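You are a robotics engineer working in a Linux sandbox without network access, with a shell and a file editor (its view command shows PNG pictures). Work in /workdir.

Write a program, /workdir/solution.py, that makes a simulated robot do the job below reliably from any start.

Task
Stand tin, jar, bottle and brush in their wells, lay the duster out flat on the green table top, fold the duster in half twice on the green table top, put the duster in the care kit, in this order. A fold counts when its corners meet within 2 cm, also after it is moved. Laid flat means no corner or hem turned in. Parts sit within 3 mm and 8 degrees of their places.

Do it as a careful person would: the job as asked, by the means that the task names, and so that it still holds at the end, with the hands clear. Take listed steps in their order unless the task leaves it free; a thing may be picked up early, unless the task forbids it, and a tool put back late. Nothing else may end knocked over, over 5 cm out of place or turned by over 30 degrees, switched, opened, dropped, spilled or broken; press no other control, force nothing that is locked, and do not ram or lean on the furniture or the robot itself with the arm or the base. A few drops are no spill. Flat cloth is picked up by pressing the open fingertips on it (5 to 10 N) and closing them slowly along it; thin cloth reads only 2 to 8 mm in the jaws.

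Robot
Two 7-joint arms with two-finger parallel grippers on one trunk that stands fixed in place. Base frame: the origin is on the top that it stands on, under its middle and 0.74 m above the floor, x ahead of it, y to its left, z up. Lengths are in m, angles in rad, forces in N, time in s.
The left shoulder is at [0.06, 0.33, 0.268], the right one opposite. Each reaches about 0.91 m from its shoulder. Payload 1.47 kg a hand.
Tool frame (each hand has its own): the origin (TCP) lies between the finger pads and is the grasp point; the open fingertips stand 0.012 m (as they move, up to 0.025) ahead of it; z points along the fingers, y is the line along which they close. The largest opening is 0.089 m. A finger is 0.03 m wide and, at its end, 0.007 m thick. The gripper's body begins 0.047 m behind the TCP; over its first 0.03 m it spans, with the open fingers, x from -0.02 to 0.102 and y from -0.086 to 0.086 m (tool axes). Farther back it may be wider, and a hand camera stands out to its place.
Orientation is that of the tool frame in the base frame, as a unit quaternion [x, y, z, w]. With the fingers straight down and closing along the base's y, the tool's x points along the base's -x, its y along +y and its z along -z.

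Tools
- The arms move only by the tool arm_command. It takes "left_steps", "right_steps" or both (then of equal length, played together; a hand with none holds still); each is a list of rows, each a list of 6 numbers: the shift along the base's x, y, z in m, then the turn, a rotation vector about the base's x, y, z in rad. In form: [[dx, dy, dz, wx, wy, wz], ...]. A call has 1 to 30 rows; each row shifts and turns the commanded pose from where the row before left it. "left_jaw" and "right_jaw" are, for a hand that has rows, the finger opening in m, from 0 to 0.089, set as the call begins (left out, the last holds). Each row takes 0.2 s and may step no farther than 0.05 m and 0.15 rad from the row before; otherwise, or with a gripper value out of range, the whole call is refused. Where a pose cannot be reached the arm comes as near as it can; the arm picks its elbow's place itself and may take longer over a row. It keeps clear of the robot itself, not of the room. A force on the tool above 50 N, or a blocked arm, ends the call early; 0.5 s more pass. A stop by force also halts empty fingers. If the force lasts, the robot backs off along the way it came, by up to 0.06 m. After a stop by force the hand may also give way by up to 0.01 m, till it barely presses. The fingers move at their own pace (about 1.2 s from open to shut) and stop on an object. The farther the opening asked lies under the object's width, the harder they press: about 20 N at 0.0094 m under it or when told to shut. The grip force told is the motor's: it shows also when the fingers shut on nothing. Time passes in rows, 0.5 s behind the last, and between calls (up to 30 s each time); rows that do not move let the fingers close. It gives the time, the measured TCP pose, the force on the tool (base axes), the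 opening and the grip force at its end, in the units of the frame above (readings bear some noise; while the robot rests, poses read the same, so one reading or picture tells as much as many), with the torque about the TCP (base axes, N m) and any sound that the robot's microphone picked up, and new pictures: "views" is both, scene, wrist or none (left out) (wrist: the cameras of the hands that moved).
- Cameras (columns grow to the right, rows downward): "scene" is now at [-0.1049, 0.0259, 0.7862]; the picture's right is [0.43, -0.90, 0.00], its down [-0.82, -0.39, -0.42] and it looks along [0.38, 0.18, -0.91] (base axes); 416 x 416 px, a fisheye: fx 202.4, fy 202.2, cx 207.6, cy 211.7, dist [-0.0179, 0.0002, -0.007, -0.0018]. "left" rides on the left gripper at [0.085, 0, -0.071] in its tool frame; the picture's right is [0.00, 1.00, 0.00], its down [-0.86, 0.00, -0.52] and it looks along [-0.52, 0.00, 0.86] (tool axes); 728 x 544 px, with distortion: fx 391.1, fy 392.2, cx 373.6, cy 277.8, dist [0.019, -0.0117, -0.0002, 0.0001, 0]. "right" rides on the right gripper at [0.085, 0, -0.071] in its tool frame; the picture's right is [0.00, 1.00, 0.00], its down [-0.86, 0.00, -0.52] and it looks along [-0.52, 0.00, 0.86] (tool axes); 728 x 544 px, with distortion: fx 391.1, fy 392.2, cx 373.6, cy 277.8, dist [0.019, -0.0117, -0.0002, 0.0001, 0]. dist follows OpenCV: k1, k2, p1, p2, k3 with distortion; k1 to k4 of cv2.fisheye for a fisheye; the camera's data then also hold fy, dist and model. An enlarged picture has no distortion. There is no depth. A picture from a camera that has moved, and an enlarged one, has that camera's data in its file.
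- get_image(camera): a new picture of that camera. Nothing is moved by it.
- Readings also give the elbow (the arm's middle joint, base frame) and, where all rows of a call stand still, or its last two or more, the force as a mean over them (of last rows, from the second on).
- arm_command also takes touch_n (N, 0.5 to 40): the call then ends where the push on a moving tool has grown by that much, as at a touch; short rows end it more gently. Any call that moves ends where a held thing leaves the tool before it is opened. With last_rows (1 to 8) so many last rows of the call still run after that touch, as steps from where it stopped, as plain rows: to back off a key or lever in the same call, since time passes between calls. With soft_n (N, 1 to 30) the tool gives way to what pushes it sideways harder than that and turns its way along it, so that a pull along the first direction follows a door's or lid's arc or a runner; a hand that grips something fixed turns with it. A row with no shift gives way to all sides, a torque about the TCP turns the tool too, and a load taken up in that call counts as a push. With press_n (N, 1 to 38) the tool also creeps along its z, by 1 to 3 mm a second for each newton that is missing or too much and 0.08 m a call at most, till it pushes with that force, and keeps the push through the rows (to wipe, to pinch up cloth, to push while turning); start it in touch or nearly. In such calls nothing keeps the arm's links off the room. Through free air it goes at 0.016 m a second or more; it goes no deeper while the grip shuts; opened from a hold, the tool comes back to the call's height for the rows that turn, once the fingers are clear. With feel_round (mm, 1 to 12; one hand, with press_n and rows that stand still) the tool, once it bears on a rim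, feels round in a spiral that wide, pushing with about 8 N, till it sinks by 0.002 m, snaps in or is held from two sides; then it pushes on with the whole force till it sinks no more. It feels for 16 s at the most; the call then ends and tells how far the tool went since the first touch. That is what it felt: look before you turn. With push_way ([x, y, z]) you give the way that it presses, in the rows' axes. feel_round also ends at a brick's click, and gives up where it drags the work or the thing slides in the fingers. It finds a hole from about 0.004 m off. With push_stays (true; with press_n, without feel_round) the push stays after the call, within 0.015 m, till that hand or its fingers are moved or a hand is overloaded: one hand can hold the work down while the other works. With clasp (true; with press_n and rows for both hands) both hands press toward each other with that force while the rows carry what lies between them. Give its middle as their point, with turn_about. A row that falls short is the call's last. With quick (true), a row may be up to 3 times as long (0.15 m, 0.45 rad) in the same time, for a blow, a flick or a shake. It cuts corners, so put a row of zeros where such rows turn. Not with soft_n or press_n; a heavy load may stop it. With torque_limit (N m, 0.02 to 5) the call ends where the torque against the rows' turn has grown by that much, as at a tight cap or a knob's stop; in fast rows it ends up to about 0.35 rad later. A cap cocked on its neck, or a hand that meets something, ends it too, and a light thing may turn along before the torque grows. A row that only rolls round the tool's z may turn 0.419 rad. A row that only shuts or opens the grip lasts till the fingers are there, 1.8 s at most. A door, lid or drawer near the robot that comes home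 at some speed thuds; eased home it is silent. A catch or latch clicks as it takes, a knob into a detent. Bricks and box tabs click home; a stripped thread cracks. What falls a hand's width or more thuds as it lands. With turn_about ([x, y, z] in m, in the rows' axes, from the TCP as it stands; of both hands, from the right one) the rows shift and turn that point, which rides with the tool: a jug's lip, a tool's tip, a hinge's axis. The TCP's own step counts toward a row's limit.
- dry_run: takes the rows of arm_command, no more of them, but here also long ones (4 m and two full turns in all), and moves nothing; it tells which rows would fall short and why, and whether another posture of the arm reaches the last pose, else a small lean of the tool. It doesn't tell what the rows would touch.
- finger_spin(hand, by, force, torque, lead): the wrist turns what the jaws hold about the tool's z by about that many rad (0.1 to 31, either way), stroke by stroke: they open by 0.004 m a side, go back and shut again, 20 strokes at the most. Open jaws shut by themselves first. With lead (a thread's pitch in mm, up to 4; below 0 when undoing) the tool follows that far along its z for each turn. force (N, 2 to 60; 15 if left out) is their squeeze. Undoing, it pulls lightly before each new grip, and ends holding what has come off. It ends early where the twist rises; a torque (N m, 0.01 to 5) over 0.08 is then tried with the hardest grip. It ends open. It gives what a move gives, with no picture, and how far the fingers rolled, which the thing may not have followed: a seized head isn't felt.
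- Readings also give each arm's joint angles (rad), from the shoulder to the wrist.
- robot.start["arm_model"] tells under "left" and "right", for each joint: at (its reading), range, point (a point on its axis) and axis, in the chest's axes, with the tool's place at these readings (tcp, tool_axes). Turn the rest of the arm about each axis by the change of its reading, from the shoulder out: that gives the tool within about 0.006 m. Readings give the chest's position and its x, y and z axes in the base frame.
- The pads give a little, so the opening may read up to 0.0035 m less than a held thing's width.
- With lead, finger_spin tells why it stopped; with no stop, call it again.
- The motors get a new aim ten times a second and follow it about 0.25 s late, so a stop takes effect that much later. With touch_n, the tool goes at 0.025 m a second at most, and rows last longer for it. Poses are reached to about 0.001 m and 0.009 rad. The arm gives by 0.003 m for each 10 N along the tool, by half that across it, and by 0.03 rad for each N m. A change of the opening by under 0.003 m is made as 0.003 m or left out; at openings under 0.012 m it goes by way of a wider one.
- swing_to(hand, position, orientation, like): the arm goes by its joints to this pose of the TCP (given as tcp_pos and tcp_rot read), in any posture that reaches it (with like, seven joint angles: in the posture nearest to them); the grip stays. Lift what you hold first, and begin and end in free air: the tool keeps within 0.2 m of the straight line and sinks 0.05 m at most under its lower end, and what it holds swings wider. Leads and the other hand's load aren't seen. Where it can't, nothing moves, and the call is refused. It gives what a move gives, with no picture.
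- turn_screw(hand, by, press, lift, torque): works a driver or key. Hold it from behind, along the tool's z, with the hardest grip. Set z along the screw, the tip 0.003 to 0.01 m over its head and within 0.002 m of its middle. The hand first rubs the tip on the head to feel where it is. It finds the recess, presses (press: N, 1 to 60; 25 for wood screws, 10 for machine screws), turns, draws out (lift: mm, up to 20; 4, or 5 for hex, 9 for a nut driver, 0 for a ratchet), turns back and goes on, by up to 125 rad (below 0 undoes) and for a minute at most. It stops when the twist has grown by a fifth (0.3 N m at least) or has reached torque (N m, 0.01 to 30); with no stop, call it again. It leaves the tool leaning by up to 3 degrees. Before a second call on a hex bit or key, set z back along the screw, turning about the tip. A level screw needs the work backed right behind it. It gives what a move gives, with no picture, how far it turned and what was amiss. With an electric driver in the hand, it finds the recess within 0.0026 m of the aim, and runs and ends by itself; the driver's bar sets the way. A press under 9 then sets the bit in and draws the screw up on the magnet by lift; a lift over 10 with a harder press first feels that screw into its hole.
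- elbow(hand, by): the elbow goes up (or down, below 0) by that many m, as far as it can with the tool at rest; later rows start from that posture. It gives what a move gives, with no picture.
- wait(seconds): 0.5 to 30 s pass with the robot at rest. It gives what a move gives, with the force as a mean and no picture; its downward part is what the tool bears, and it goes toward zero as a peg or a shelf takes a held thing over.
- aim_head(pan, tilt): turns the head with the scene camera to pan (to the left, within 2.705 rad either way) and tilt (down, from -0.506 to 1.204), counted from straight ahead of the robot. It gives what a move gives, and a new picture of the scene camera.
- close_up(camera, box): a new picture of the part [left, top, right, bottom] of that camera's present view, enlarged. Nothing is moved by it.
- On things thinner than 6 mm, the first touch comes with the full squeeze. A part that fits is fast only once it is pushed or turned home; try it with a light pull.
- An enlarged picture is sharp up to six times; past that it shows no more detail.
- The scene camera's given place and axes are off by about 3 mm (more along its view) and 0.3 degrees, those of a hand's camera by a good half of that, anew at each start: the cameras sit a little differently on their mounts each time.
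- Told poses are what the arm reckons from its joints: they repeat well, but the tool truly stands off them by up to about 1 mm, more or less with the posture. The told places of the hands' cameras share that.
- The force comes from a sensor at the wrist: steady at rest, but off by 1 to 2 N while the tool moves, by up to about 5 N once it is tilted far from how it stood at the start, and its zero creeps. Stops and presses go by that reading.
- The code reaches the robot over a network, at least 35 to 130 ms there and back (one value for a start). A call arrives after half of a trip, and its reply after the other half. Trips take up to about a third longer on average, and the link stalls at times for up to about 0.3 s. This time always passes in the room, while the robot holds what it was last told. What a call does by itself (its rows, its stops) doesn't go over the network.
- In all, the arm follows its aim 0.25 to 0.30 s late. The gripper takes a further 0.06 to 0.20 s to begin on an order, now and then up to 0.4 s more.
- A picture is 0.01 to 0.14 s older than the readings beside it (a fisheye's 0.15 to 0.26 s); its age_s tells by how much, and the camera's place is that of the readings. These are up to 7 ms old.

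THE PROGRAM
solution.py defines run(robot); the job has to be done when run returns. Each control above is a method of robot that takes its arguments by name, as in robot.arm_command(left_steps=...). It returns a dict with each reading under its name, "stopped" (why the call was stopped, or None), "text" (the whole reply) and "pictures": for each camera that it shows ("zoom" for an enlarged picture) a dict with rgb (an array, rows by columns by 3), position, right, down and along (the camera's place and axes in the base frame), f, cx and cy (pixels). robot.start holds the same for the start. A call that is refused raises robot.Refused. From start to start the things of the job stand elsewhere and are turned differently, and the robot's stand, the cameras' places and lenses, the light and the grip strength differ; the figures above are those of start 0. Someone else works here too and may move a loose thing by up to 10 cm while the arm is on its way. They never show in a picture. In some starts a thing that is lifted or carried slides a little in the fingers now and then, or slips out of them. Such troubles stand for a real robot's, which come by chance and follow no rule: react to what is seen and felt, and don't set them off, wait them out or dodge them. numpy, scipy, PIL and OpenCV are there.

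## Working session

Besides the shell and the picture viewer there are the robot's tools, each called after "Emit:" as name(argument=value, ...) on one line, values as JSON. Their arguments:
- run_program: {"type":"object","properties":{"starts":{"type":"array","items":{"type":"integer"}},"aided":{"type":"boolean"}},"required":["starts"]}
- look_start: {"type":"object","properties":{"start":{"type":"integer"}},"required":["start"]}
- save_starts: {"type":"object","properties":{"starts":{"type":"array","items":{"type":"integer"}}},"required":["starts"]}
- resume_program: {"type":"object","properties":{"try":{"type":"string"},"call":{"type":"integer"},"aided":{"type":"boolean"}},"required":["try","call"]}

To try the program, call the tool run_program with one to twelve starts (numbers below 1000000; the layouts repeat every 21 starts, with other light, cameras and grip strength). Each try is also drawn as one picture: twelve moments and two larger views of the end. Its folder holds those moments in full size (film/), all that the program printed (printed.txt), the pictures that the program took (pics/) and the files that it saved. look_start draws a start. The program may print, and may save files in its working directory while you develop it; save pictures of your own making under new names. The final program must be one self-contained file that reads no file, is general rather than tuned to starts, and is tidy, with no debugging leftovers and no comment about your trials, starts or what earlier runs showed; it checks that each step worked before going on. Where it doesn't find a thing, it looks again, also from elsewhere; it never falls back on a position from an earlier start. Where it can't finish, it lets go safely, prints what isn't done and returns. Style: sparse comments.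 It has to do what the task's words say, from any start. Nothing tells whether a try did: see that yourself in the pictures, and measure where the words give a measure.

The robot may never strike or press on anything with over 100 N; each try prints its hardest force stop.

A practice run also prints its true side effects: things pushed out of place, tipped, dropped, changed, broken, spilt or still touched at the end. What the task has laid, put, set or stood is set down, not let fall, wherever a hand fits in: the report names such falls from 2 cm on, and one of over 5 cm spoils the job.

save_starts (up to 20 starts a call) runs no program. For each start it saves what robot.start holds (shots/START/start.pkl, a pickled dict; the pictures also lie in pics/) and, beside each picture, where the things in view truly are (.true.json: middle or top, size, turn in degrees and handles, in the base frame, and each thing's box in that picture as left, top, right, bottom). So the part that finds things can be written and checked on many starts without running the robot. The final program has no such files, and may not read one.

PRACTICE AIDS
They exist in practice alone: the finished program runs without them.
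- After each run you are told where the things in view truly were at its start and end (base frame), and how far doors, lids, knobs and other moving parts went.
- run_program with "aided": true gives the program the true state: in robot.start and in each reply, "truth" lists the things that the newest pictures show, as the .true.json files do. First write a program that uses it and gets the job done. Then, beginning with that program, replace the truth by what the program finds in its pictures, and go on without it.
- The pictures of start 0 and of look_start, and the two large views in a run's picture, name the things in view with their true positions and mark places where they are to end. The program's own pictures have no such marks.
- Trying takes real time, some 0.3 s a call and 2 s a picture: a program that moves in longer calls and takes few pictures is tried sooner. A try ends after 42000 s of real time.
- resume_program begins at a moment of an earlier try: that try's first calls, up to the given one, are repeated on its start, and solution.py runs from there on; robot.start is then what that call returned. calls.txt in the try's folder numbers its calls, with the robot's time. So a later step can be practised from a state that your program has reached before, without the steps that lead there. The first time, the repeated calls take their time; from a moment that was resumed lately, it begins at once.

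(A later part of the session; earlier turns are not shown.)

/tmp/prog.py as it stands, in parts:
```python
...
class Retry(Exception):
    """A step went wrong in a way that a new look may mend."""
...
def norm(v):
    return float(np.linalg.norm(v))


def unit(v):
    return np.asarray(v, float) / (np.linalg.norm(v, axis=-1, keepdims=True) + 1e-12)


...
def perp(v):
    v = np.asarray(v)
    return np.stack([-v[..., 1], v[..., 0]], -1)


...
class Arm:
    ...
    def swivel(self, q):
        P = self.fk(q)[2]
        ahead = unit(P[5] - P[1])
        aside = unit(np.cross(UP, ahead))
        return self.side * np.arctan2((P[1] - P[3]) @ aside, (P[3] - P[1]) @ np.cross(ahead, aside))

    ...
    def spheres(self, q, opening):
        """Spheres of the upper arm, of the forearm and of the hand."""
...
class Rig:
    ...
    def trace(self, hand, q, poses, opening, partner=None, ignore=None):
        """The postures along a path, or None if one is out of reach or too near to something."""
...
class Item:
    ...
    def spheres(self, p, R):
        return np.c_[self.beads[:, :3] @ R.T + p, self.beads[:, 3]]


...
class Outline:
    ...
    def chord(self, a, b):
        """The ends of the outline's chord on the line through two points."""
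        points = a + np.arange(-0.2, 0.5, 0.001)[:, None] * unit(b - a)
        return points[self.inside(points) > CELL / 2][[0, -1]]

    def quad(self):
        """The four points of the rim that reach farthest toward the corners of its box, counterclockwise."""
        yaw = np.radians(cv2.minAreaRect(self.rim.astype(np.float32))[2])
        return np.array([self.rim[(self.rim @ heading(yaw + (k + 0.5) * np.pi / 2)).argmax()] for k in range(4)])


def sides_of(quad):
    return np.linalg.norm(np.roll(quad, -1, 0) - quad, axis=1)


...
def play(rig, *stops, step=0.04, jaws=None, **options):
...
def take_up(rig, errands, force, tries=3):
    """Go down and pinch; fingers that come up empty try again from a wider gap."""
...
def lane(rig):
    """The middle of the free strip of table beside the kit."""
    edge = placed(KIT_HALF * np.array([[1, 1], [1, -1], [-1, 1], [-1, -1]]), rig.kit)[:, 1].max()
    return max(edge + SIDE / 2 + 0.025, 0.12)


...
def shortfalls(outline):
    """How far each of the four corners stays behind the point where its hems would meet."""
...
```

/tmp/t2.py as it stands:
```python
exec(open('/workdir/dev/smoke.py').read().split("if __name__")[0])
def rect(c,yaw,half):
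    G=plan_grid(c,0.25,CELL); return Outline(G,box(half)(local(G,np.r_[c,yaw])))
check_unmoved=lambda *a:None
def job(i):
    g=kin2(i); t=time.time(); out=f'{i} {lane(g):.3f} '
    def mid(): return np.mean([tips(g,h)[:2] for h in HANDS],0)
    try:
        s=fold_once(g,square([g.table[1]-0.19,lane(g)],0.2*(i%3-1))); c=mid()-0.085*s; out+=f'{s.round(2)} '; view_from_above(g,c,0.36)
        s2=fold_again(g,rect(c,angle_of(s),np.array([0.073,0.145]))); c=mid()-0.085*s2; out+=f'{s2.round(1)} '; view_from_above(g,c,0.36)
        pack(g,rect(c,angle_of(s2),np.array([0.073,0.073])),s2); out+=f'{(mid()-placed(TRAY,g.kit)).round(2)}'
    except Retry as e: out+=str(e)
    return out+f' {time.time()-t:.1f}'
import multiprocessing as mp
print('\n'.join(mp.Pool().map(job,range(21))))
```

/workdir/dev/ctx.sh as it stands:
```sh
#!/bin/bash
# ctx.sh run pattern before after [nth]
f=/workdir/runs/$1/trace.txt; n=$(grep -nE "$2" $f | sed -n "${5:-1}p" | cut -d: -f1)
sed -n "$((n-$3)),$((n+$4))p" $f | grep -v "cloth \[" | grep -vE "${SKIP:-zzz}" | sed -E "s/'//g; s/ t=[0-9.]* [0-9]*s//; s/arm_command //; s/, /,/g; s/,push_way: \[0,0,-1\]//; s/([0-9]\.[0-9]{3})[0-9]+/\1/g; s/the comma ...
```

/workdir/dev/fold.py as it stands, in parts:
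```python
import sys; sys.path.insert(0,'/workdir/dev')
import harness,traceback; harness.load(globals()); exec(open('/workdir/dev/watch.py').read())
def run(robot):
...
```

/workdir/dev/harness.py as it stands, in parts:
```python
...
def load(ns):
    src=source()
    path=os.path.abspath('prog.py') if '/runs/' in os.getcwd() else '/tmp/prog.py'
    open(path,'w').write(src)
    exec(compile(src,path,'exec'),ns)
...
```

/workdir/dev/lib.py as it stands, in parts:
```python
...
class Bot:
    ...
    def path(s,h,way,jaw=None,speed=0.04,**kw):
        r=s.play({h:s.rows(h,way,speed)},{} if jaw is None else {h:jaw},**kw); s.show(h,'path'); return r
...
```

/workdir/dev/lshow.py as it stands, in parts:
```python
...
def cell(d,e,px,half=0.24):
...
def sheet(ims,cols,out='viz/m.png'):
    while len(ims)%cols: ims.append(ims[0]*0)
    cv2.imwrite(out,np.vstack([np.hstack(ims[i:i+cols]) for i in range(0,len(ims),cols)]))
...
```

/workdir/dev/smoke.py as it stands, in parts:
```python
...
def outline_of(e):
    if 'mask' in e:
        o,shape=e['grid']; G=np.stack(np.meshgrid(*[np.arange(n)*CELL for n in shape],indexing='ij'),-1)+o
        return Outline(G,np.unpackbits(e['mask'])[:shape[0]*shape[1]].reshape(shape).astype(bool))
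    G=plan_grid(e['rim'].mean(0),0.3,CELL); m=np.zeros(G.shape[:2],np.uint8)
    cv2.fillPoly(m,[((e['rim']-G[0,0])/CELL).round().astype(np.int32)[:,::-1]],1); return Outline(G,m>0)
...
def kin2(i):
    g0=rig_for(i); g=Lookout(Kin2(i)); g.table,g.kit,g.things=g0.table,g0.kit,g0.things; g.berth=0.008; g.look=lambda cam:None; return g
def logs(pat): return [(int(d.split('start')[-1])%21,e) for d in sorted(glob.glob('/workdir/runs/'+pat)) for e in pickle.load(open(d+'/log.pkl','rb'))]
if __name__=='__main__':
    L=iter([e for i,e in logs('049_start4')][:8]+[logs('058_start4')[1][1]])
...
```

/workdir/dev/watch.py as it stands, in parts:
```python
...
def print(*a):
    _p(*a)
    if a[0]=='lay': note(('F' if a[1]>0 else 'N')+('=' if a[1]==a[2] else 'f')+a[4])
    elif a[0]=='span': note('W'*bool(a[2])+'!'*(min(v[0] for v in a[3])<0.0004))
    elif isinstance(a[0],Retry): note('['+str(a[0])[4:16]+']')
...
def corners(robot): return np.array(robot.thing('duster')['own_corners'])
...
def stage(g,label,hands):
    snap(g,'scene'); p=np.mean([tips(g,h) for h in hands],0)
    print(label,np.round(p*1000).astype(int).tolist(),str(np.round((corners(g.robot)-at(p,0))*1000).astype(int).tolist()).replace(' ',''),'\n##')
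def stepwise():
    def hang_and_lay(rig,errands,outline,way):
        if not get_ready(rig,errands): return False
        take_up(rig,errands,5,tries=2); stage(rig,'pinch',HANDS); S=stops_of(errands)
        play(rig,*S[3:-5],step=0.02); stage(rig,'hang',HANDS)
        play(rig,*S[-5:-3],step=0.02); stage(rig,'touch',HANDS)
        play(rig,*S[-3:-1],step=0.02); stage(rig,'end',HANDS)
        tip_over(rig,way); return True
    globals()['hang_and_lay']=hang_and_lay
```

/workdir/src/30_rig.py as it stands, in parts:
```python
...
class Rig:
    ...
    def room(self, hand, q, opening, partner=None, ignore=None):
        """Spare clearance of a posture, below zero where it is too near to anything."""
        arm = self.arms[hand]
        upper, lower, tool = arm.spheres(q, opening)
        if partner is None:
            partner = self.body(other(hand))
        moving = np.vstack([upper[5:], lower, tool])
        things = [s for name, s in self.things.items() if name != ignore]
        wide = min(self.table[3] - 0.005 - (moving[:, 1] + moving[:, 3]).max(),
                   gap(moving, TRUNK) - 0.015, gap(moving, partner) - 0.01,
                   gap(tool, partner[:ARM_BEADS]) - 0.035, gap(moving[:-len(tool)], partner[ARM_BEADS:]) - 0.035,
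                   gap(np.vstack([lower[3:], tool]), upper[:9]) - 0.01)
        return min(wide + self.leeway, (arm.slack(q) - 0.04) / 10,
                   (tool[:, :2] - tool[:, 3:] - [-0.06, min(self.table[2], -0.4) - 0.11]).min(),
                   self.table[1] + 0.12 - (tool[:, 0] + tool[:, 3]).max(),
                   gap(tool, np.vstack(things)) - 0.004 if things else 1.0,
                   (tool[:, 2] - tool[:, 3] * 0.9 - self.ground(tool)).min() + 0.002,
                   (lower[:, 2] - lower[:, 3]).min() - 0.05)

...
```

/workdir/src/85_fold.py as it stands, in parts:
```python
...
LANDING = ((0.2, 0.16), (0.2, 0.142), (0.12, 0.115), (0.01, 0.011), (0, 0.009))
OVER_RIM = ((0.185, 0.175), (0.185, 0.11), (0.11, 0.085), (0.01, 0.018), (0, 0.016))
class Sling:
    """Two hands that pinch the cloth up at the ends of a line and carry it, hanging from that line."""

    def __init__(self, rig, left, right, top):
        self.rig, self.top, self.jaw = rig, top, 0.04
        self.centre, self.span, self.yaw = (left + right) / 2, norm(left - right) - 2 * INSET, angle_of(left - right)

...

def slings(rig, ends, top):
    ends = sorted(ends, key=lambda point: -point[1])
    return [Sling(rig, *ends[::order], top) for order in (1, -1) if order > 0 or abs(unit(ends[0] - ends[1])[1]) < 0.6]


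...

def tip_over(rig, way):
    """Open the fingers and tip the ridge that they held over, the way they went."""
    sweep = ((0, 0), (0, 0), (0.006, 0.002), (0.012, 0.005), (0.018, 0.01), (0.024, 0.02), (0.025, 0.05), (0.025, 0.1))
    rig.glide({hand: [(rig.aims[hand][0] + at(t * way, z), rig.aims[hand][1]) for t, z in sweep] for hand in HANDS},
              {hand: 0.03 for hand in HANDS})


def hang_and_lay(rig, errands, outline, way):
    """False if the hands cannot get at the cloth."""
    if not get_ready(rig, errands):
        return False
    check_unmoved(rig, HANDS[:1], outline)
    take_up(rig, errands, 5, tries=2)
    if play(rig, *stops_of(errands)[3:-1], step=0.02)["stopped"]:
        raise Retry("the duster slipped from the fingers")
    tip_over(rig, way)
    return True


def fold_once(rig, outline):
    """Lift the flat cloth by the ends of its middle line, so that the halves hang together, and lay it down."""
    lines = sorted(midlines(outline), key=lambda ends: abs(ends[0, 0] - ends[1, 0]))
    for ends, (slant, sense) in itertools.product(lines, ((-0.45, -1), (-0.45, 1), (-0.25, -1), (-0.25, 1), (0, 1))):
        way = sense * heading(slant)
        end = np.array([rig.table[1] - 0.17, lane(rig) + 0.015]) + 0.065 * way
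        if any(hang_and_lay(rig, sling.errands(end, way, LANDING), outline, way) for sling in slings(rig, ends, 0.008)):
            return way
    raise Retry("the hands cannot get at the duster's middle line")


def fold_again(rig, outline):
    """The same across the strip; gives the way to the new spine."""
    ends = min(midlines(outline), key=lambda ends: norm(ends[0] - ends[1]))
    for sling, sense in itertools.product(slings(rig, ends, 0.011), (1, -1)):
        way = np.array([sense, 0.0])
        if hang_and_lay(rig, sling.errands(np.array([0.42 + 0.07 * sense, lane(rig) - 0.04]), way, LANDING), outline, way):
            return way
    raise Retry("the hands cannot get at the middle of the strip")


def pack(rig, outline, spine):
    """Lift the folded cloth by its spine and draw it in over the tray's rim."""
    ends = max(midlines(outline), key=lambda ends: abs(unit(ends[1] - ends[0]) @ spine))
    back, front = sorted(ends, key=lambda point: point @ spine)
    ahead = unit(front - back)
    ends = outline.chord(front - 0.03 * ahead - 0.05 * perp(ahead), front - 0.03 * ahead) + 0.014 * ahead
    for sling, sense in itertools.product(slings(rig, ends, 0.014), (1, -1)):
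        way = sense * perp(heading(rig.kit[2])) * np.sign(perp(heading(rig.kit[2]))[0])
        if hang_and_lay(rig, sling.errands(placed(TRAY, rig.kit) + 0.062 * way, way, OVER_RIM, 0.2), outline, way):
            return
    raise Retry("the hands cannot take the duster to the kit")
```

```bash
cd /workdir && cat > /tmp/t1.py <<'E'
exec(open('/workdir/dev/smoke.py').read().split("if __name__")[0])
import re
g=kin2(5)
def rep(h,q):
    u,l,t=g.arms[h].spheres(q,0.003); m=np.vstack([u[5:],l,t]); D=cdist(m[:,:3],TRUNK[:,:3])-m[:,3:]-TRUNK[:,3]; i,k=np.unravel_index(D.argmin(),D.shape)
    return round(D.min(),4),i,k,m[i].round(3),round(g.arms[h].swivel(q),2)
for q in ([-0.99,-1.028,1.538,2.772,1.511,0.995,2.002],[-1.023,-1.031,1.592,2.763,1.56,0.981,1.979],[-0.86,-0.958,1.302,2.78,1.272,0.991,2.112]): print(rep('left',np.array(q)))
R=[]
for f in glob.glob('/workdir/runs/0[456]*/trace.txt'):
    T=open(f).read()
    if "robot's body" in T: print(f,T.count("robot's body"))
    for l in set(re.findall(r' ql (\[.*\])',T)):
        q=np.array(eval(l))
        if q[2]>1.1 or q[1]<-1.1: R.append((rep('left',q),q,f[14:24]))
for r in sorted(R,key=lambda r:r[0][0])[:14]: print(r)
E
python /tmp/t1.py; grep -h "robot's body" -A1 runs/0[0-3]*/trace.txt | cut -c1-200 | head -12
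```

```text
(np.float64(0.0186), np.int64(7), np.int64(12), array([-0.033,  0.092,  0.421,  0.048]), np.float64(1.03))
(np.float64(0.0163), np.int64(7), np.int64(12), array([-0.026,  0.087,  0.418,  0.048]), np.float64(1.03))
(np.float64(0.0465), np.int64(7), np.int64(13), array([-0.053,  0.121,  0.448,  0.048]), np.float64(0.94))
((np.float64(0.0019), np.int64(12), np.int64(10), array([-0.034,  0.073,  0.367,  0.045]), np.float64(1.05)), array([-0.623, -1.059,  1.728,  2.752,  0.862,  1.059,  1.772]), '065_start4')
((np.float64(0.0021), np.int64(12), np.int64(10), array([-0.035,  0.073,  0.367,  0.045]), np.float64(1.05)), array([-0.62 , -1.059,  1.728,  2.752,  0.862,  1.059,  1.773]), '065_start4')
((np.float64(0.0044), np.int64(12), np.int64(11), array([-0.046,  0.077,  0.395,  0.045]), np.float64(1.07)), array([-0.553, -1.065,  1.552,  2.656,  1.133,  1.271,  0.047]), '046_start4')
((np.float64(0.0048), np.int64(12), np.int64(10), array([-0.036,  0.075,  0.371,  0.045]), np.float64(1.06)), array([-0.606, -1.061,  1.696,  2.752,  0.841,  1.08 ,  1.77 ]), '065_start4')
((np.float64(0.0051), np.int64(12), np.int64(11), array([-0.048,  0.078,  0.393,  0.045]), np.float64(1.07)), array([-0.545, -1.07 ,  1.552,  2.66 ,  1.134,  1.267,  0.054]), '046_start4')
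((np.float64(0.0058), np.int64(12), np.int64(11), array([-0.037,  0.076,  0.374,  0.045]), np.float64(1.05)), array([-0.6  , -1.058,  1.679,  2.751,  0.824,  1.089,  1.773]), '065_start4')
((np.float64(0.0059), np.int64(12), np.int64(11), array([-0.037,  0.077,  0.374,  0.045]), np.float64(1.05)), array([-0.599, -1.058,  1.677,  2.751,  0.824,  1.091,  1.773]), '065_start4')
((np.float64(0.0064), np.int64(12), np.int64(12), array([-0.032,  0.075,  0.438,  0.045]), np.float64(0.78)), array([-0.586, -0.799,  1.754,  2.492,  1.155,  0.887,  0.881]), '049_start4')
((np.float64(0.0065), np.int64(12), np.int64(11), array([-0.037,  0.077,  0.375,  0.045]), np.float64(1.05)), array([-0.595, -1.056,  1.674,  2.754,  0.829,  1.086,  1.772]), '065_start4')
((np.float64(0.0066), np.int64(12), np.int64(11), array([-0.044,  0.079,  0.399,  0.045]), np.float64(1.05)), array([-0.55 , -1.045,  1.553,  2.658,  1.127,  1.251,  0.052]), '047_start4')
((np.float64(0.0067), np.int64(12), np.int64(11), array([-0.037,  0.077,  0.374,  0.045]), np.float64(1.05)), array([-0.595, -1.058,  1.676,  2.756,  0.829,  1.086,  1.772]), '065_start4')
((np.float64(0.0068), np.int64(12), np.int64(11), array([-0.044,  0.079,  0.399,  0.045]), np.float64(1.05)), array([-0.55 , -1.045,  1.553,  2.66 ,  1.127,  1.251,  0.052]), '047_start4')
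((np.float64(0.0079), np.int64(12), np.int64(11), array([-0.04 ,  0.079,  0.376,  0.045]), np.float64(1.06)), array([-0.579, -1.066,  1.649,  2.756,  0.812,  1.11 ,  1.77 ]), '065_start4')
((np.float64(0.0085), np.int64(12), np.int64(11), array([0.008, 0.059, 0.398, 0.045]), np.float64(1.24)), array([-0.787, -1.225,  1.286,  2.623,  0.798,  1.717,  2.857]), '044_start1')
      > right hand out of reach, approached as far as the arm can: row 2 (row 2: the arm would meet the robot's body; short by 0.003 m and 0.017 rad)
      qr [1.319, -0.89, 0.14, 2.96, 0.051, 1.583, -0.082]
--
      > right hand out of reach, approached as far as the arm can: row 10 (row 10: the arm would meet the robot's body; short by 0.006 m and 0.017 rad) | the right upper arm leant on something, up to 
      qr [1.056, -1.602, -0.03, 2.841, -0.04, 1.897, -0.103]
--
      > right hand out of reach, approached as far as the arm can: row 10 (row 10: the arm would meet the robot's body; short by 0.01 m and 0.035 rad) | heard: thud
      qr [0.735, -1.501, 0.12, 2.995, 0.119, 1.66, -0.658]
--
      > right hand out of reach, approached as far as the arm can: row 1 (row 1: the arm would meet the robot's body; short by 0.004 m and 0.0 rad)
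      qr [-0.693, -0.84, 0.466, 3.122, 0.782, 1.0, 0.956]
--
```

```bash
cd /workdir && cat > dev/sub.py <<'E'
def sub(f,a,b):
    f=f if f.startswith('/') else '/workdir/'+f
    s=open(f).read(); assert s.count(a)==1,(f,a,s.count(a)); open(f,'w').write(s.replace(a,b))
def between(f,a,b,new):
    f='/workdir/'+f; s=open(f).read(); i=s.index(a); k=s.index(b,i) if b else len(s); open(f,'w').write(s[:i]+new+s[k:])
E
python - <<'E'
exec(open('/workdir/dev/sub.py').read())
sub('src/30_rig.py',"gap(moving, TRUNK) - 0.015, gap(moving, partner) - 0.01,","gap(moving, TRUNK) - 0.015, gap(upper[5:], TRUNK) - 0.032, gap(moving, partner) - 0.01,")
f='src/85_fold.py'
sub(f,'''    def __init__(self, rig, left, right, top):
        self.rig, self.top, self.jaw = rig, top, 0.04
''','''    def __init__(self, rig, left, right, top, jaw):
        self.rig, self.top, self.jaw = rig, top, jaw
''')
sub(f,"def slings(rig, ends, top):","def slings(rig, ends, top, jaw=0.04):")
sub(f,"Sling(rig, *ends[::order], top)","Sling(rig, *ends[::order], top, jaw)")
sub(f,"def tip_over(rig, way):","def tip_over(rig, way, reach):")
sub(f,"((0, 0), (0, 0), (0.006, 0.002), (0.012, 0.005), (0.018, 0.01), (0.024, 0.02), (0.025, 0.05), (0.025, 0.1))","((0, 0), (0, 0), (0.25, 0.002), (0.5, 0.005), (0.75, 0.01), (1, 0.02), (1, 0.05), (1, 0.1))")
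sub(f,"at(t * way, z), rig.aims","at(t * reach * way, z), rig.aims")
sub(f,"def hang_and_lay(rig, errands, outline, way):","def hang_and_lay(rig, errands, outline, way, force=5, reach=0.025):")
sub(f,"take_up(rig, errands, 5, tries=2)","take_up(rig, errands, force, tries=2)")
sub(f,"    tip_over(rig, way)\n","    tip_over(rig, way, reach)\n")
sub(f,"((-0.45, -1), (-0.45, 1), (-0.25, -1), (-0.25, 1), (0, 1))","((-0.75, -1), (-0.75, 1), (-0.5, -1), (-0.5, 1), (-0.25, 1))")
sub(f,"lane(rig) + 0.015]) + 0.065 * way","lane(rig) + 0.025 - 0.015 * sense]) + 0.065 * way")
sub(f,"slings(rig, ends, 0.011)","slings(rig, ends, 0.011, 0.055)")
sub(f,"way, LANDING), outline, way):\n            return way\n    raise Retry(\"the hands cannot get at the middle","way, LANDING), outline, way, 9, 0.03):\n            return way\n    raise Retry(\"the hands cannot get at the middle")
sub(f,"0.062 * way, way, OVER_RIM, 0.2), outline, way):","0.055 * way, way, OVER_RIM, 0.2), outline, way, 5, 0.012):")
sub('dev/watch.py',"def hang_and_lay(rig,errands,outline,way):","def hang_and_lay(rig,errands,outline,way,force=5,reach=0.025):")
sub('dev/watch.py',"take_up(rig,errands,5,tries=2); stage","stage(rig,'over',HANDS); take_up(rig,errands,force,tries=2); stage")
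sub('dev/watch.py',"tip_over(rig,way); return","tip_over(rig,way,reach); return")
sub('dev/watch.py',"""        play(rig,*S[-5:-3],step=0.02); stage(rig,'touch',HANDS)
        play(rig,*S[-3:-1],step=0.02); stage(rig,'end',HANDS)
""","""        play(rig,*S[-5:-1],step=0.02)
""")
sub('dev/watch.py',""".replace(' ',''),'\\n##')""",""".replace(' ',''),(sides_of(corners(g.robot))*1000).round(),[round(float(g.aims[h][1][2,0]),2) for h in hands])""")
E
python /tmp/t2.py
```

```text
0 0.120 [-0.88  0.48] [1. 0.] [0.07 0.  ] 4.8
1 0.132 [-0.88  0.48] [-1.  0.] [0.07 0.  ] 5.6
2 0.120 [-0.73  0.68] [1. 0.] [ 0.07 -0.  ] 4.8
3 0.120 [-0.88  0.48] [1. 0.] [ 0.07 -0.  ] 4.9
4 0.120 [-0.73  0.68] [1. 0.] [ 0.07 -0.  ] 5.2
5 0.180 [-0.88  0.48] the hands cannot get at the middle of the strip 3.2
6 0.120 [-0.73  0.68] [1. 0.] [ 0.07 -0.  ] 4.7
7 0.121 [-0.73  0.68] [1. 0.] [-0.07  0.01] 5.4
8 0.180 [-0.88  0.48] the hands cannot get at the middle of the strip 3.0
9 0.120 [-0.73  0.68] [1. 0.] [ 0.07 -0.01] 5.5
10 0.120 [-0.73  0.68] [1. 0.] the hands cannot take the duster to the kit 4.6
11 0.120 [-0.73  0.68] [1. 0.] [ 0.07 -0.  ] 5.0
12 0.157 [-0.73  0.68] [1. 0.] [0.07 0.  ] 4.6
13 0.120 [-0.73  0.68] [1. 0.] [0.07 0.  ] 5.5
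14 0.120 [-0.73  0.68] [1. 0.] [0.07 0.  ] 5.1
15 0.120 [-0.73  0.68] [1. 0.] [0.07 0.  ] 5.2
16 0.140 [-0.73  0.68] [1. 0.] [ 0.07 -0.01] 5.2
17 0.120 [-0.88  0.48] [1. 0.] [0.07 0.  ] 5.9
18 0.134 [-0.88  0.48] [1. 0.] [0.07 0.  ] 4.9
19 0.217 [-0.88  0.48] the hands cannot get at the middle of the strip 3.2
20 0.120 [-0.73  0.68] [1. 0.] [0.07 0.  ] 4.9
```

Emit:
resume_program(try="058_start4", call=323, aided=true)

```text
start 4: the program ran to its end; ended at 735 s after 83 calls; force stops 0; side effects: none; picture: runs/071_start4/film.png
truly, at the start (base frame, m): care kit middle [0.46, -0.238, 0.015], turned 89.0 degrees; horsehair brush middle [0.238, -0.107, 0.018], turned 162.0 degrees; balm tin middle [0.263, -0.349, 0.014], turned -115.0 degrees; wax jar middle [0.166, -0.18, 0.021], turned 34.0 degrees; lotion bottle middle [0.327, 0.007, 0.042], turned 154.0 degrees; duster middle [0.32, 0.21, 0.016], its own corners [[0.358, 0.094, 0.001], [0.325, 0.194, 0.001], [0.223, 0.299, 0.001], [0.392, 0.233, 0.001]], 25% lying open; green table top top [0.25, 0.012, 0.0], turned 0.0 degrees; care kit top [0.461, -0.188, 0.005], turned 89.0 degrees
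truly, at the end (base frame, m): care kit middle [0.46, -0.238, 0.015], turned 89.0 degrees; horsehair brush middle [0.457, -0.337, 0.03], turned 179.0 degrees; balm tin middle [0.521, -0.327, 0.026], turned -112.0 degrees; wax jar middle [0.395, -0.314, 0.033], turned -23.0 degrees; lotion bottle middle [0.392, -0.36, 0.054], turned 11.0 degrees; duster middle [0.447, -0.155, 0.018], its own corners [[0.382, -0.063, 0.001], [0.382, -0.079, 0.018], [0.447, -0.282, 0.019], [0.402, -0.264, 0.006]], 36% lying open; green table top top [0.25, 0.012, 0.0], turned 0.0 degrees; care kit top [0.461, -0.188, 0.005], turned 89.0 degrees
```

Emit:
resume_program(try="061_start3", call=205, aided=true)

```text
start 3: the program ran to its end; ended at 547 s after 67 calls; force stops 0; side effects: none; picture: runs/072_start3/film.png
truly, at the start (base frame, m): care kit middle [0.478, -0.285, 0.015], turned 89.0 degrees; horsehair brush middle [0.211, -0.127, 0.018], turned -79.0 degrees; balm tin middle [0.377, -0.03, 0.014], turned -121.0 degrees; lotion bottle middle [0.291, -0.199, 0.042], turned 61.0 degrees; duster middle [0.306, 0.143, 0.02], its own corners [[0.325, 0.021, 0.005], [0.303, 0.137, 0.001], [0.211, 0.233, 0.001], [0.363, 0.126, 0.019]], 19% lying open; green table top top [0.25, 0.012, 0.0], turned 0.0 degrees; care kit top [0.479, -0.235, 0.005], turned 89.0 degrees
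truly, at the end (base frame, m): care kit middle [0.478, -0.285, 0.015], turned 89.0 degrees; horsehair brush middle [0.476, -0.383, 0.03], turned -1.0 degrees; balm tin middle [0.54, -0.372, 0.026], turned -165.0 degrees; wax jar middle [0.414, -0.361, 0.033], turned 134.0 degrees; lotion bottle middle [0.411, -0.407, 0.054], turned -60.0 degrees; duster middle [0.482, -0.229, 0.009], its own corners [[0.405, -0.281, 0.021], [0.406, -0.309, 0.021], [0.412, -0.298, 0.006], [0.42, -0.268, 0.006]], 29% lying open; green table top top [0.25, 0.012, 0.0], turned 0.0 degrees; care kit top [0.479, -0.235, 0.005], turned 89.0 degrees
```

```bash
cd /workdir; grep -hE '^## .|^      > [^s]' runs/071*/trace.txt runs/072*/trace.txt | grep -v look | cut -c4-200; python dev/lshow.py 3 300 071:1: 072:1:
```

```text
over [390, 135, 60] [[-144,-154,4],[-146,131,1],[141,145,1],[148,-140,1]] [285. 287. 285. 292.] [0.0, 0.0]
pinched n= 30 [0.002, 0.002]
pinch [390, 135, 2] [[-126,-154,5],[-128,133,1],[126,147,1],[132,-143,1]] [287. 254. 290. 258.] [-0.0, -0.0]
hang [538, 95, 160] [[-86,-124,27],[59,121,31],[71,123,25],[-79,-120,28]] [285.  14. 286.   8.] [0.0, 0.0]
F1 n= 41 pairs [5, 16] all 292 top 0.014 box [300. 150.]
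over [417, 164, 59] [[-13,-165,1],[113,88,9],[129,90,11],[-8,-164,2]] [283.  16. 289.   5.] [-0.15, -0.04]
pinched n= 52 [0.0122, 0.0122]
pinch [419, 165, 3] [[1,-148,1],[102,72,8],[118,75,10],[6,-146,2]] [242.  16. 248.   5.] [-0.15, -0.03]
hang [288, 79, 156] [[17,18,1],[21,-5,12],[9,-69,38],[10,-56,27]] [26. 70. 17. 79.] [-0.06, -0.14]
F2 n= 62 pairs [25, 39] all 108 top 0.025 box [178. 195.]
over [502, 78, 61] [[-182,3,1],[-159,13,1],[-108,-75,2],[-143,-57,1]] [ 25. 102.  39.  72.] [-0.09, -0.09]
pinched n= 73 [0.002, 0.0027]
pinch [503, 78, 3] [[-166,-2,1],[-144,12,1],[-82,-80,2],[-122,-56,1]] [ 26. 111.  47.  70.] [-0.09, -0.09]
hang [331, -184, 174] [[10,144,1],[35,105,4],[-13,-105,108],[-3,-73,61]] [ 46. 239.  58. 226.] [-0.15, -0.03]
PK n= 83 pairs [23, 50] all 229 top 0.053 box [176. 150.]
over [372, 125, 60] [[143,-141,12],[-143,-153,1],[-148,136,2],[126,149,1]] [286. 289. 274. 291.] [0.07, 0.0]
pinched n= 12 [0.002, 0.002]
pinch [372, 125, 2] [[122,-146,12],[-129,-154,1],[-140,138,1],[106,147,1]] [251. 292. 246. 294.] [0.07, -0.0]
hang [543, 95, 160] [[-61,-141,45],[-71,-128,17],[56,133,18],[69,116,45]] [ 32. 290.  34. 288.] [-0.0, -0.0]
F1 n= 23 pairs [23, 23] all 296 top 0.016 box [305. 161.]
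over [428, 162, 58] [[-36,-157,14],[-15,-165,16],[124,92,12],[104,95,2]] [ 23. 292.  23. 289.] [-0.12, -0.0]
pinched n= 34 [0.0108, 0.0104]
pinch [430, 163, 3] [[-20,-139,13],[-1,-146,16],[118,71,8],[91,78,2]] [ 20. 248.  29. 244.] [-0.13, -0.0]
hang [289, 79, 157] [[-19,-40,24],[-13,-66,19],[9,-56,24],[20,-28,35]] [27. 25. 32. 42.] [-0.02, -0.11]
F2 n= 46 pairs [22, 38] all 55 top 0.021 box [172. 161.]
over [500, 86, 61] [[-143,-47,16],[-143,-69,17],[-128,-62,1],[-112,-27,1]] [22. 23. 38. 40.] [-0.05, -0.05]
pinched n= 56 [0.0023, 0.002]
pinch [502, 86, 3] [[-128,-40,16],[-130,-62,18],[-115,-62,1],[-103,-26,1]] [22. 23. 38. 32.] [-0.06, -0.06]
hang [352, -236, 176] [[-24,-39,47],[-15,-63,42],[13,-56,45],[15,-22,53]] [26. 29. 35. 43.] [-0.1, -0.01]
PK n= 67 pairs [25, 20] all 46 top 0.023 box [169. 162.]
```

View /workdir/viz/m.png

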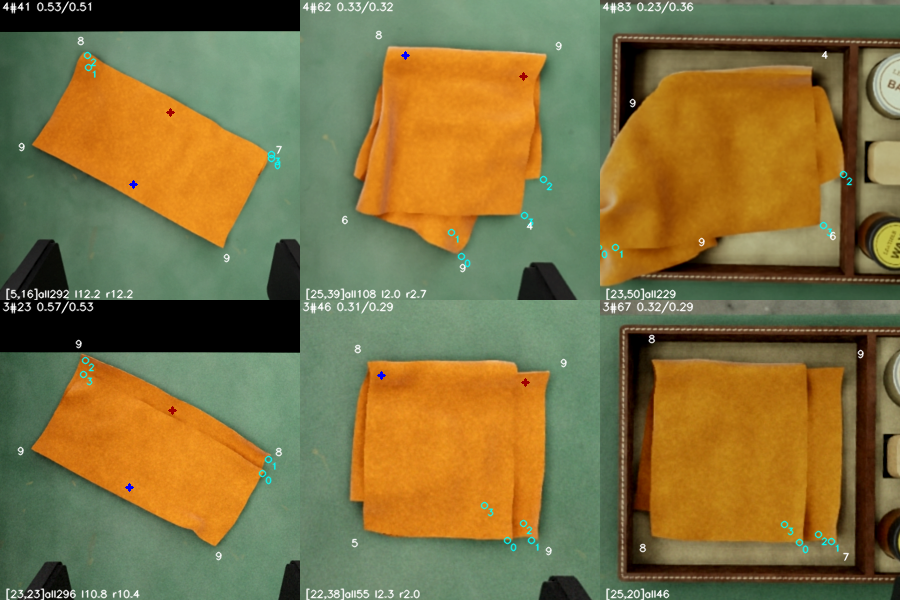

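```bash
cd /workdir && cat > dev/mirror.py <<'E'
"""predicted (by mirroring the true corners in the pinch line) and actual corner offsets, as (along the line, across it)"""
import sys; exec(open('/workdir/dev/smoke.py').read().split("if __name__")[0])
for r in sys.argv[1:]:
  for d in sorted(glob.glob(f'/workdir/runs/{r}*')):
    L=pickle.load(open(d+'/log.pkl','rb'))
    for e,f in zip(L,L[1:]):
        if len(e['marks'])<2 or e.get('step') not in (None,'F1','F2'): continue
        a,b=(m[1] for m in e['marks'][:2]); u=unit(a-b); C=np.array(e['truth']['own_corners'])[:,:2]; P=np.c_[(C-b)@u,(C-b)@perp(u)]
        if (P[:,1]>0).sum()!=2: continue
        D=np.array(f['truth']['own_corners'])[:,:2]; pos=[k for k in range(4) if P[k,1]>0]; out=''
        o=outline_of(f); w=unit(D.mean(0)-o.centre); yaw=np.radians(cv2.minAreaRect(o.rim.astype(np.float32))[2])
        for k in pos:
            j=next(j for j in((k+1)%4,(k-1)%4) if P[j,1]<0)
            out+=f' {k}{j} pred ({(P[k,0]-P[j,0])*1000:.0f},{(P[k,1]+P[j,1])*1000:.0f}) got {norm(D[k]-D[j])*1000:.0f};'
        print(d[14:],e['n'],out)
E
python dev/mirror.py 069 070 071 072; grep -A14 '## over' runs/071_start4/trace.txt | grep 'press_n\|n=2[0-9] ' | sed -n '5,12p' | sed -E "s/'//g; s/ t=[0-9.]* [0-9]*s//; s/arm_command //; s/, /,/g; s/,push_way: \[0,0,-1\]//" | cut -c1-220;  W=220 SKIP=' q[lr] ' dev/ctx.sh 071_start4 'pinched n= 52' 9 8; python dev/lshow.py 2 450 072:0:2
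```

```text
069_start4 2  03 pred (-9,1) got 9; 12 pred (-9,-0) got 17;
069_start4 24  01 pred (-2,27) got 17; 32 pred (5,10) got 23;
070_start5 2  03 pred (-0,-0) got 7; 12 pred (1,4) got 4;
071_start4 2  03 pred (-9,1) got 5; 12 pred (-9,0) got 16;
071_start4 41  01 pred (-4,24) got 25; 32 pred (6,11) got 39;
072_start3 2  10 pred (4,16) got 22; 23 pred (2,6) got 20;
072_start3 23  03 pred (1,21) got 37; 12 pred (-2,11) got 17;
[49] {press_n: 9.0} L n=5 p=[0.3653,0.1918,0.0245] F=[-1.5,0.9,11.2] o=0.0564/3.3 R n=5 p=[0.4693,0.1398,0.0239] F=[-0.7,-0.8,9.2] o=0.0561/1.9
[50] {press_n: 9.0} L n=5 p=[0.3653,0.1916,0.0246] F=[-1.4,0.9,9.5] o=0.0561/1.9 R n=5 p=[0.4694,0.1399,0.0239] F=[-0.8,-1.1,9.5] o=0.0561/1.8
[51] {left_jaw: 0.005,right_jaw: 0.005,press_n: 9.0} L n=5 p=[0.3658,0.1906,0.0279] F=[0.3,0.0,6.9] o=0.0122/15.3 R n=5 p=[0.4703,0.1409,0.0272] F=[0.1,-0.1,9.9] o=0.0122/15.0
[52] {left_jaw: 0.0,right_jaw: 0.0,press_n: 9.0} L n=4 p=[0.3659,0.1906,0.0279] F=[-0.1,-0.1,8.6] o=0.0122/14.9 R n=4 p=[0.4703,0.1409,0.0272] F=[0.2,0.1,10.0] o=0.0122/14.4
[69] {press_n: 5.0} L n=5 p=[0.5117,0.1359,0.0293] F=[0.0,0.1,0.7] o=0.0401/0.3 R n=5 p=[0.491,0.0191,0.0283] F=[0.3,0.3,0.4] o=0.0394/0.0
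[70] {press_n: 5.0} L n=5 p=[0.5126,0.1358,0.0267] F=[-0.9,-0.2,6.0] o=0.0405/1.0 R n=5 p=[0.492,0.0195,0.0268] F=[-0.6,0.0,6.2] o=0.0405/0.5
[71] {press_n: 5.0} L n=5 p=[0.5129,0.1358,0.0267] F=[-1.1,-0.1,5.2] o=0.0405/1.1 R n=5 p=[0.4919,0.0197,0.0269] F=[-0.2,-0.6,5.1] o=0.0401/0.4
[72] {left_jaw: 0.005,right_jaw: 0.005,press_n: 5.0} L n=5 p=[0.5129,0.1364,0.0274] F=[0.1,0.4,4.8] o=0.0054/1.3 R n=5 p=[0.492,0.0206,0.0281] F=[-0.6,0.7,4.2] o=0.0051/1.4
[50] {press_n: 9.0} L n=5 p=[0.365,0.191,0.024] F=[-1.4,0.9,9.5] o=0.056/1.9 R n=5 p=[0.469,0.139,0.023] F=[-0.8,-1.1,9.5] o=0.056/1.8
[51] {left_jaw: 0.005,right_jaw: 0.005,press_n: 9.0} L n=5 p=[0.365,0.190,0.027] F=[0.3,0.0,6.9] o=0.012/15.3 R n=5 p=[0.470,0.140,0.027] F=[0.1,-0.1,9.9] o=0.012/15.0
[52] {left_jaw: 0.0,right_jaw: 0.0,press_n: 9.0} L n=4 p=[0.365,0.190,0.027] F=[-0.1,-0.1,8.6] o=0.012/14.9 R n=4 p=[0.470,0.140,0.027] F=[0.2,0.1,10.0] o=0.012/14.4
## pinched n= 52 [0.012,0.012]
[53 t=None 218s] get_image {camera: scene}
## pinch [419,165,3] [[1,-148,1],[102,72,8],[118,75,10],[6,-146,2]] [242.  16. 248.   5.] [-0.15,-0.03]
[54] {} L n=22 p=[0.288,0.137,0.182] F=[0.2,-3.7,-0.1] o=0.011/13.5 R n=22 p=[0.287,0.018,0.178] F=[0.4,4.5,-0.3] o=0.011/13.2
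[55 t=None 246s] get_image {camera: scene}
```

View /workdir/viz/m.png

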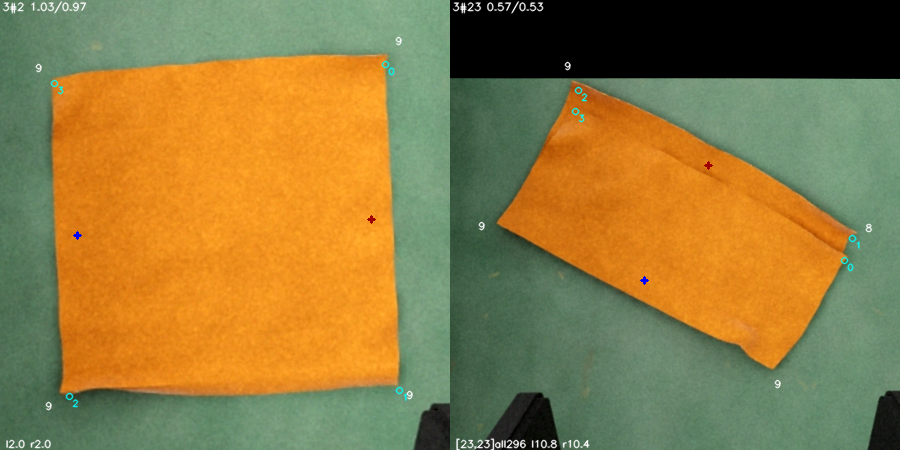

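```bash
cd /workdir && cat > /tmp/t4.py <<'E'
exec(open('/workdir/dev/smoke.py').read().split("if __name__")[0])
import lshow
ims=[]
for d in sorted(glob.glob('/workdir/runs/05[89]*')+glob.glob('/workdir/runs/06[01]*')):
    if not os.path.exists(d+'/log.pkl'): continue
    for e in pickle.load(open(d+'/log.pkl','rb')):
        if e['area']<0.97*SIDE**2: continue
        o=outline_of(e); q=o.quad(); W=[]
        for k in (0,1):
            W.append([norm(np.diff(o.chord(q[k]+t*(q[k+1]-q[k]),q[(k+3)%4]+t*(q[(k+2)%4]-q[(k+3)%4])),axis=0)) for t in np.linspace(0.08,0.92,8)])
        W=np.array(W)*1000; C=np.array(e['truth']['own_corners'])
        print(len(ims),d[14:],e['n'],f"{e['area']/SIDE**2:.3f}/{e['truth']['lies_open']}",W.min(1).round(),W.max(1).round(),(shortfalls(o)*1000).round(),'true',(sides_of(C)*1000).round(),(C[:,2]*1000).round(),e['truth']['top_z'])
        ims.append(lshow.cell(d,e,280))
lshow.sheet(ims,4)
E
sed -i '1i import os' /tmp/t4.py; python /tmp/t4.py
```

```text
0 058_start4 30 1.026/0.98 [288. 292.] [293. 294.] [ 0. 12.  1.  2.] true [285. 287. 285. 292.] [4. 1. 1. 1.] 0.012
1 058_start4 32 1.023/0.98 [288. 291.] [293. 294.] [-0. 11.  2.  3.] true [285. 287. 285. 292.] [4. 1. 1. 1.] 0.012
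2 058_start4 47 1.010/0.96 [285. 288.] [293. 292.] [-0.  9.  1.  3.] true [286. 283. 288. 289.] [5. 1. 2. 1.] 0.012
3 058_start4 65 0.989/0.95 [284. 281.] [292. 293.] [ 3. 14. -4.  2.] true [267. 276. 288. 286.] [5. 1. 1. 1.] 0.013
4 059_start4 2 1.024/0.98 [288. 290.] [293. 294.] [ 1. 11.  2.  2.] true [285. 287. 285. 292.] [4. 1. 1. 1.] 0.012
5 059_start4 98 1.004/0.96 [281. 289.] [290. 292.] [-1.  9.  4.  4.] true [278. 286. 288. 290.] [5. 1. 2. 1.] 0.012
6 061_start19 275 1.040/0.98 [289. 288.] [298. 298.] [9. 1. 1. 4.] true [264. 281. 295. 291.] [ 1. 26.  1.  1.] 0.026
7 061_start19 306 1.041/0.99 [290. 292.] [299. 296.] [ 1. 11. -1.  6.] true [282. 296. 280. 282.] [12.  1.  5. 15.] 0.015
8 061_start19 333 1.040/0.98 [293. 292.] [295. 297.] [3. 9. 2. 8.] true [280. 279. 291. 285.] [ 1. 15.  1.  3.] 0.015
9 061_start2 326 0.995/0.94 [292. 276.] [296. 290.] [7. 5. 1. 6.] true [275. 285. 287. 289.] [15.  1.  1. 10.] 0.015
10 061_start2 352 0.999/0.94 [288. 278.] [292. 293.] [ 5. -3.  2.  5.] true [279. 286. 289. 288.] [20.  1.  1.  8.] 0.02
11 061_start3 205 1.025/0.97 [294. 281.] [297. 295.] [ 5. -4.  2.  3.] true [286. 289. 274. 291.] [12.  1.  2.  1.] 0.014
12 061_start5 172 1.035/0.98 [291. 293.] [294. 295.] [8. 3. 1. 8.] true [284. 295. 286. 286.] [4. 1. 9. 1.] 0.009
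```

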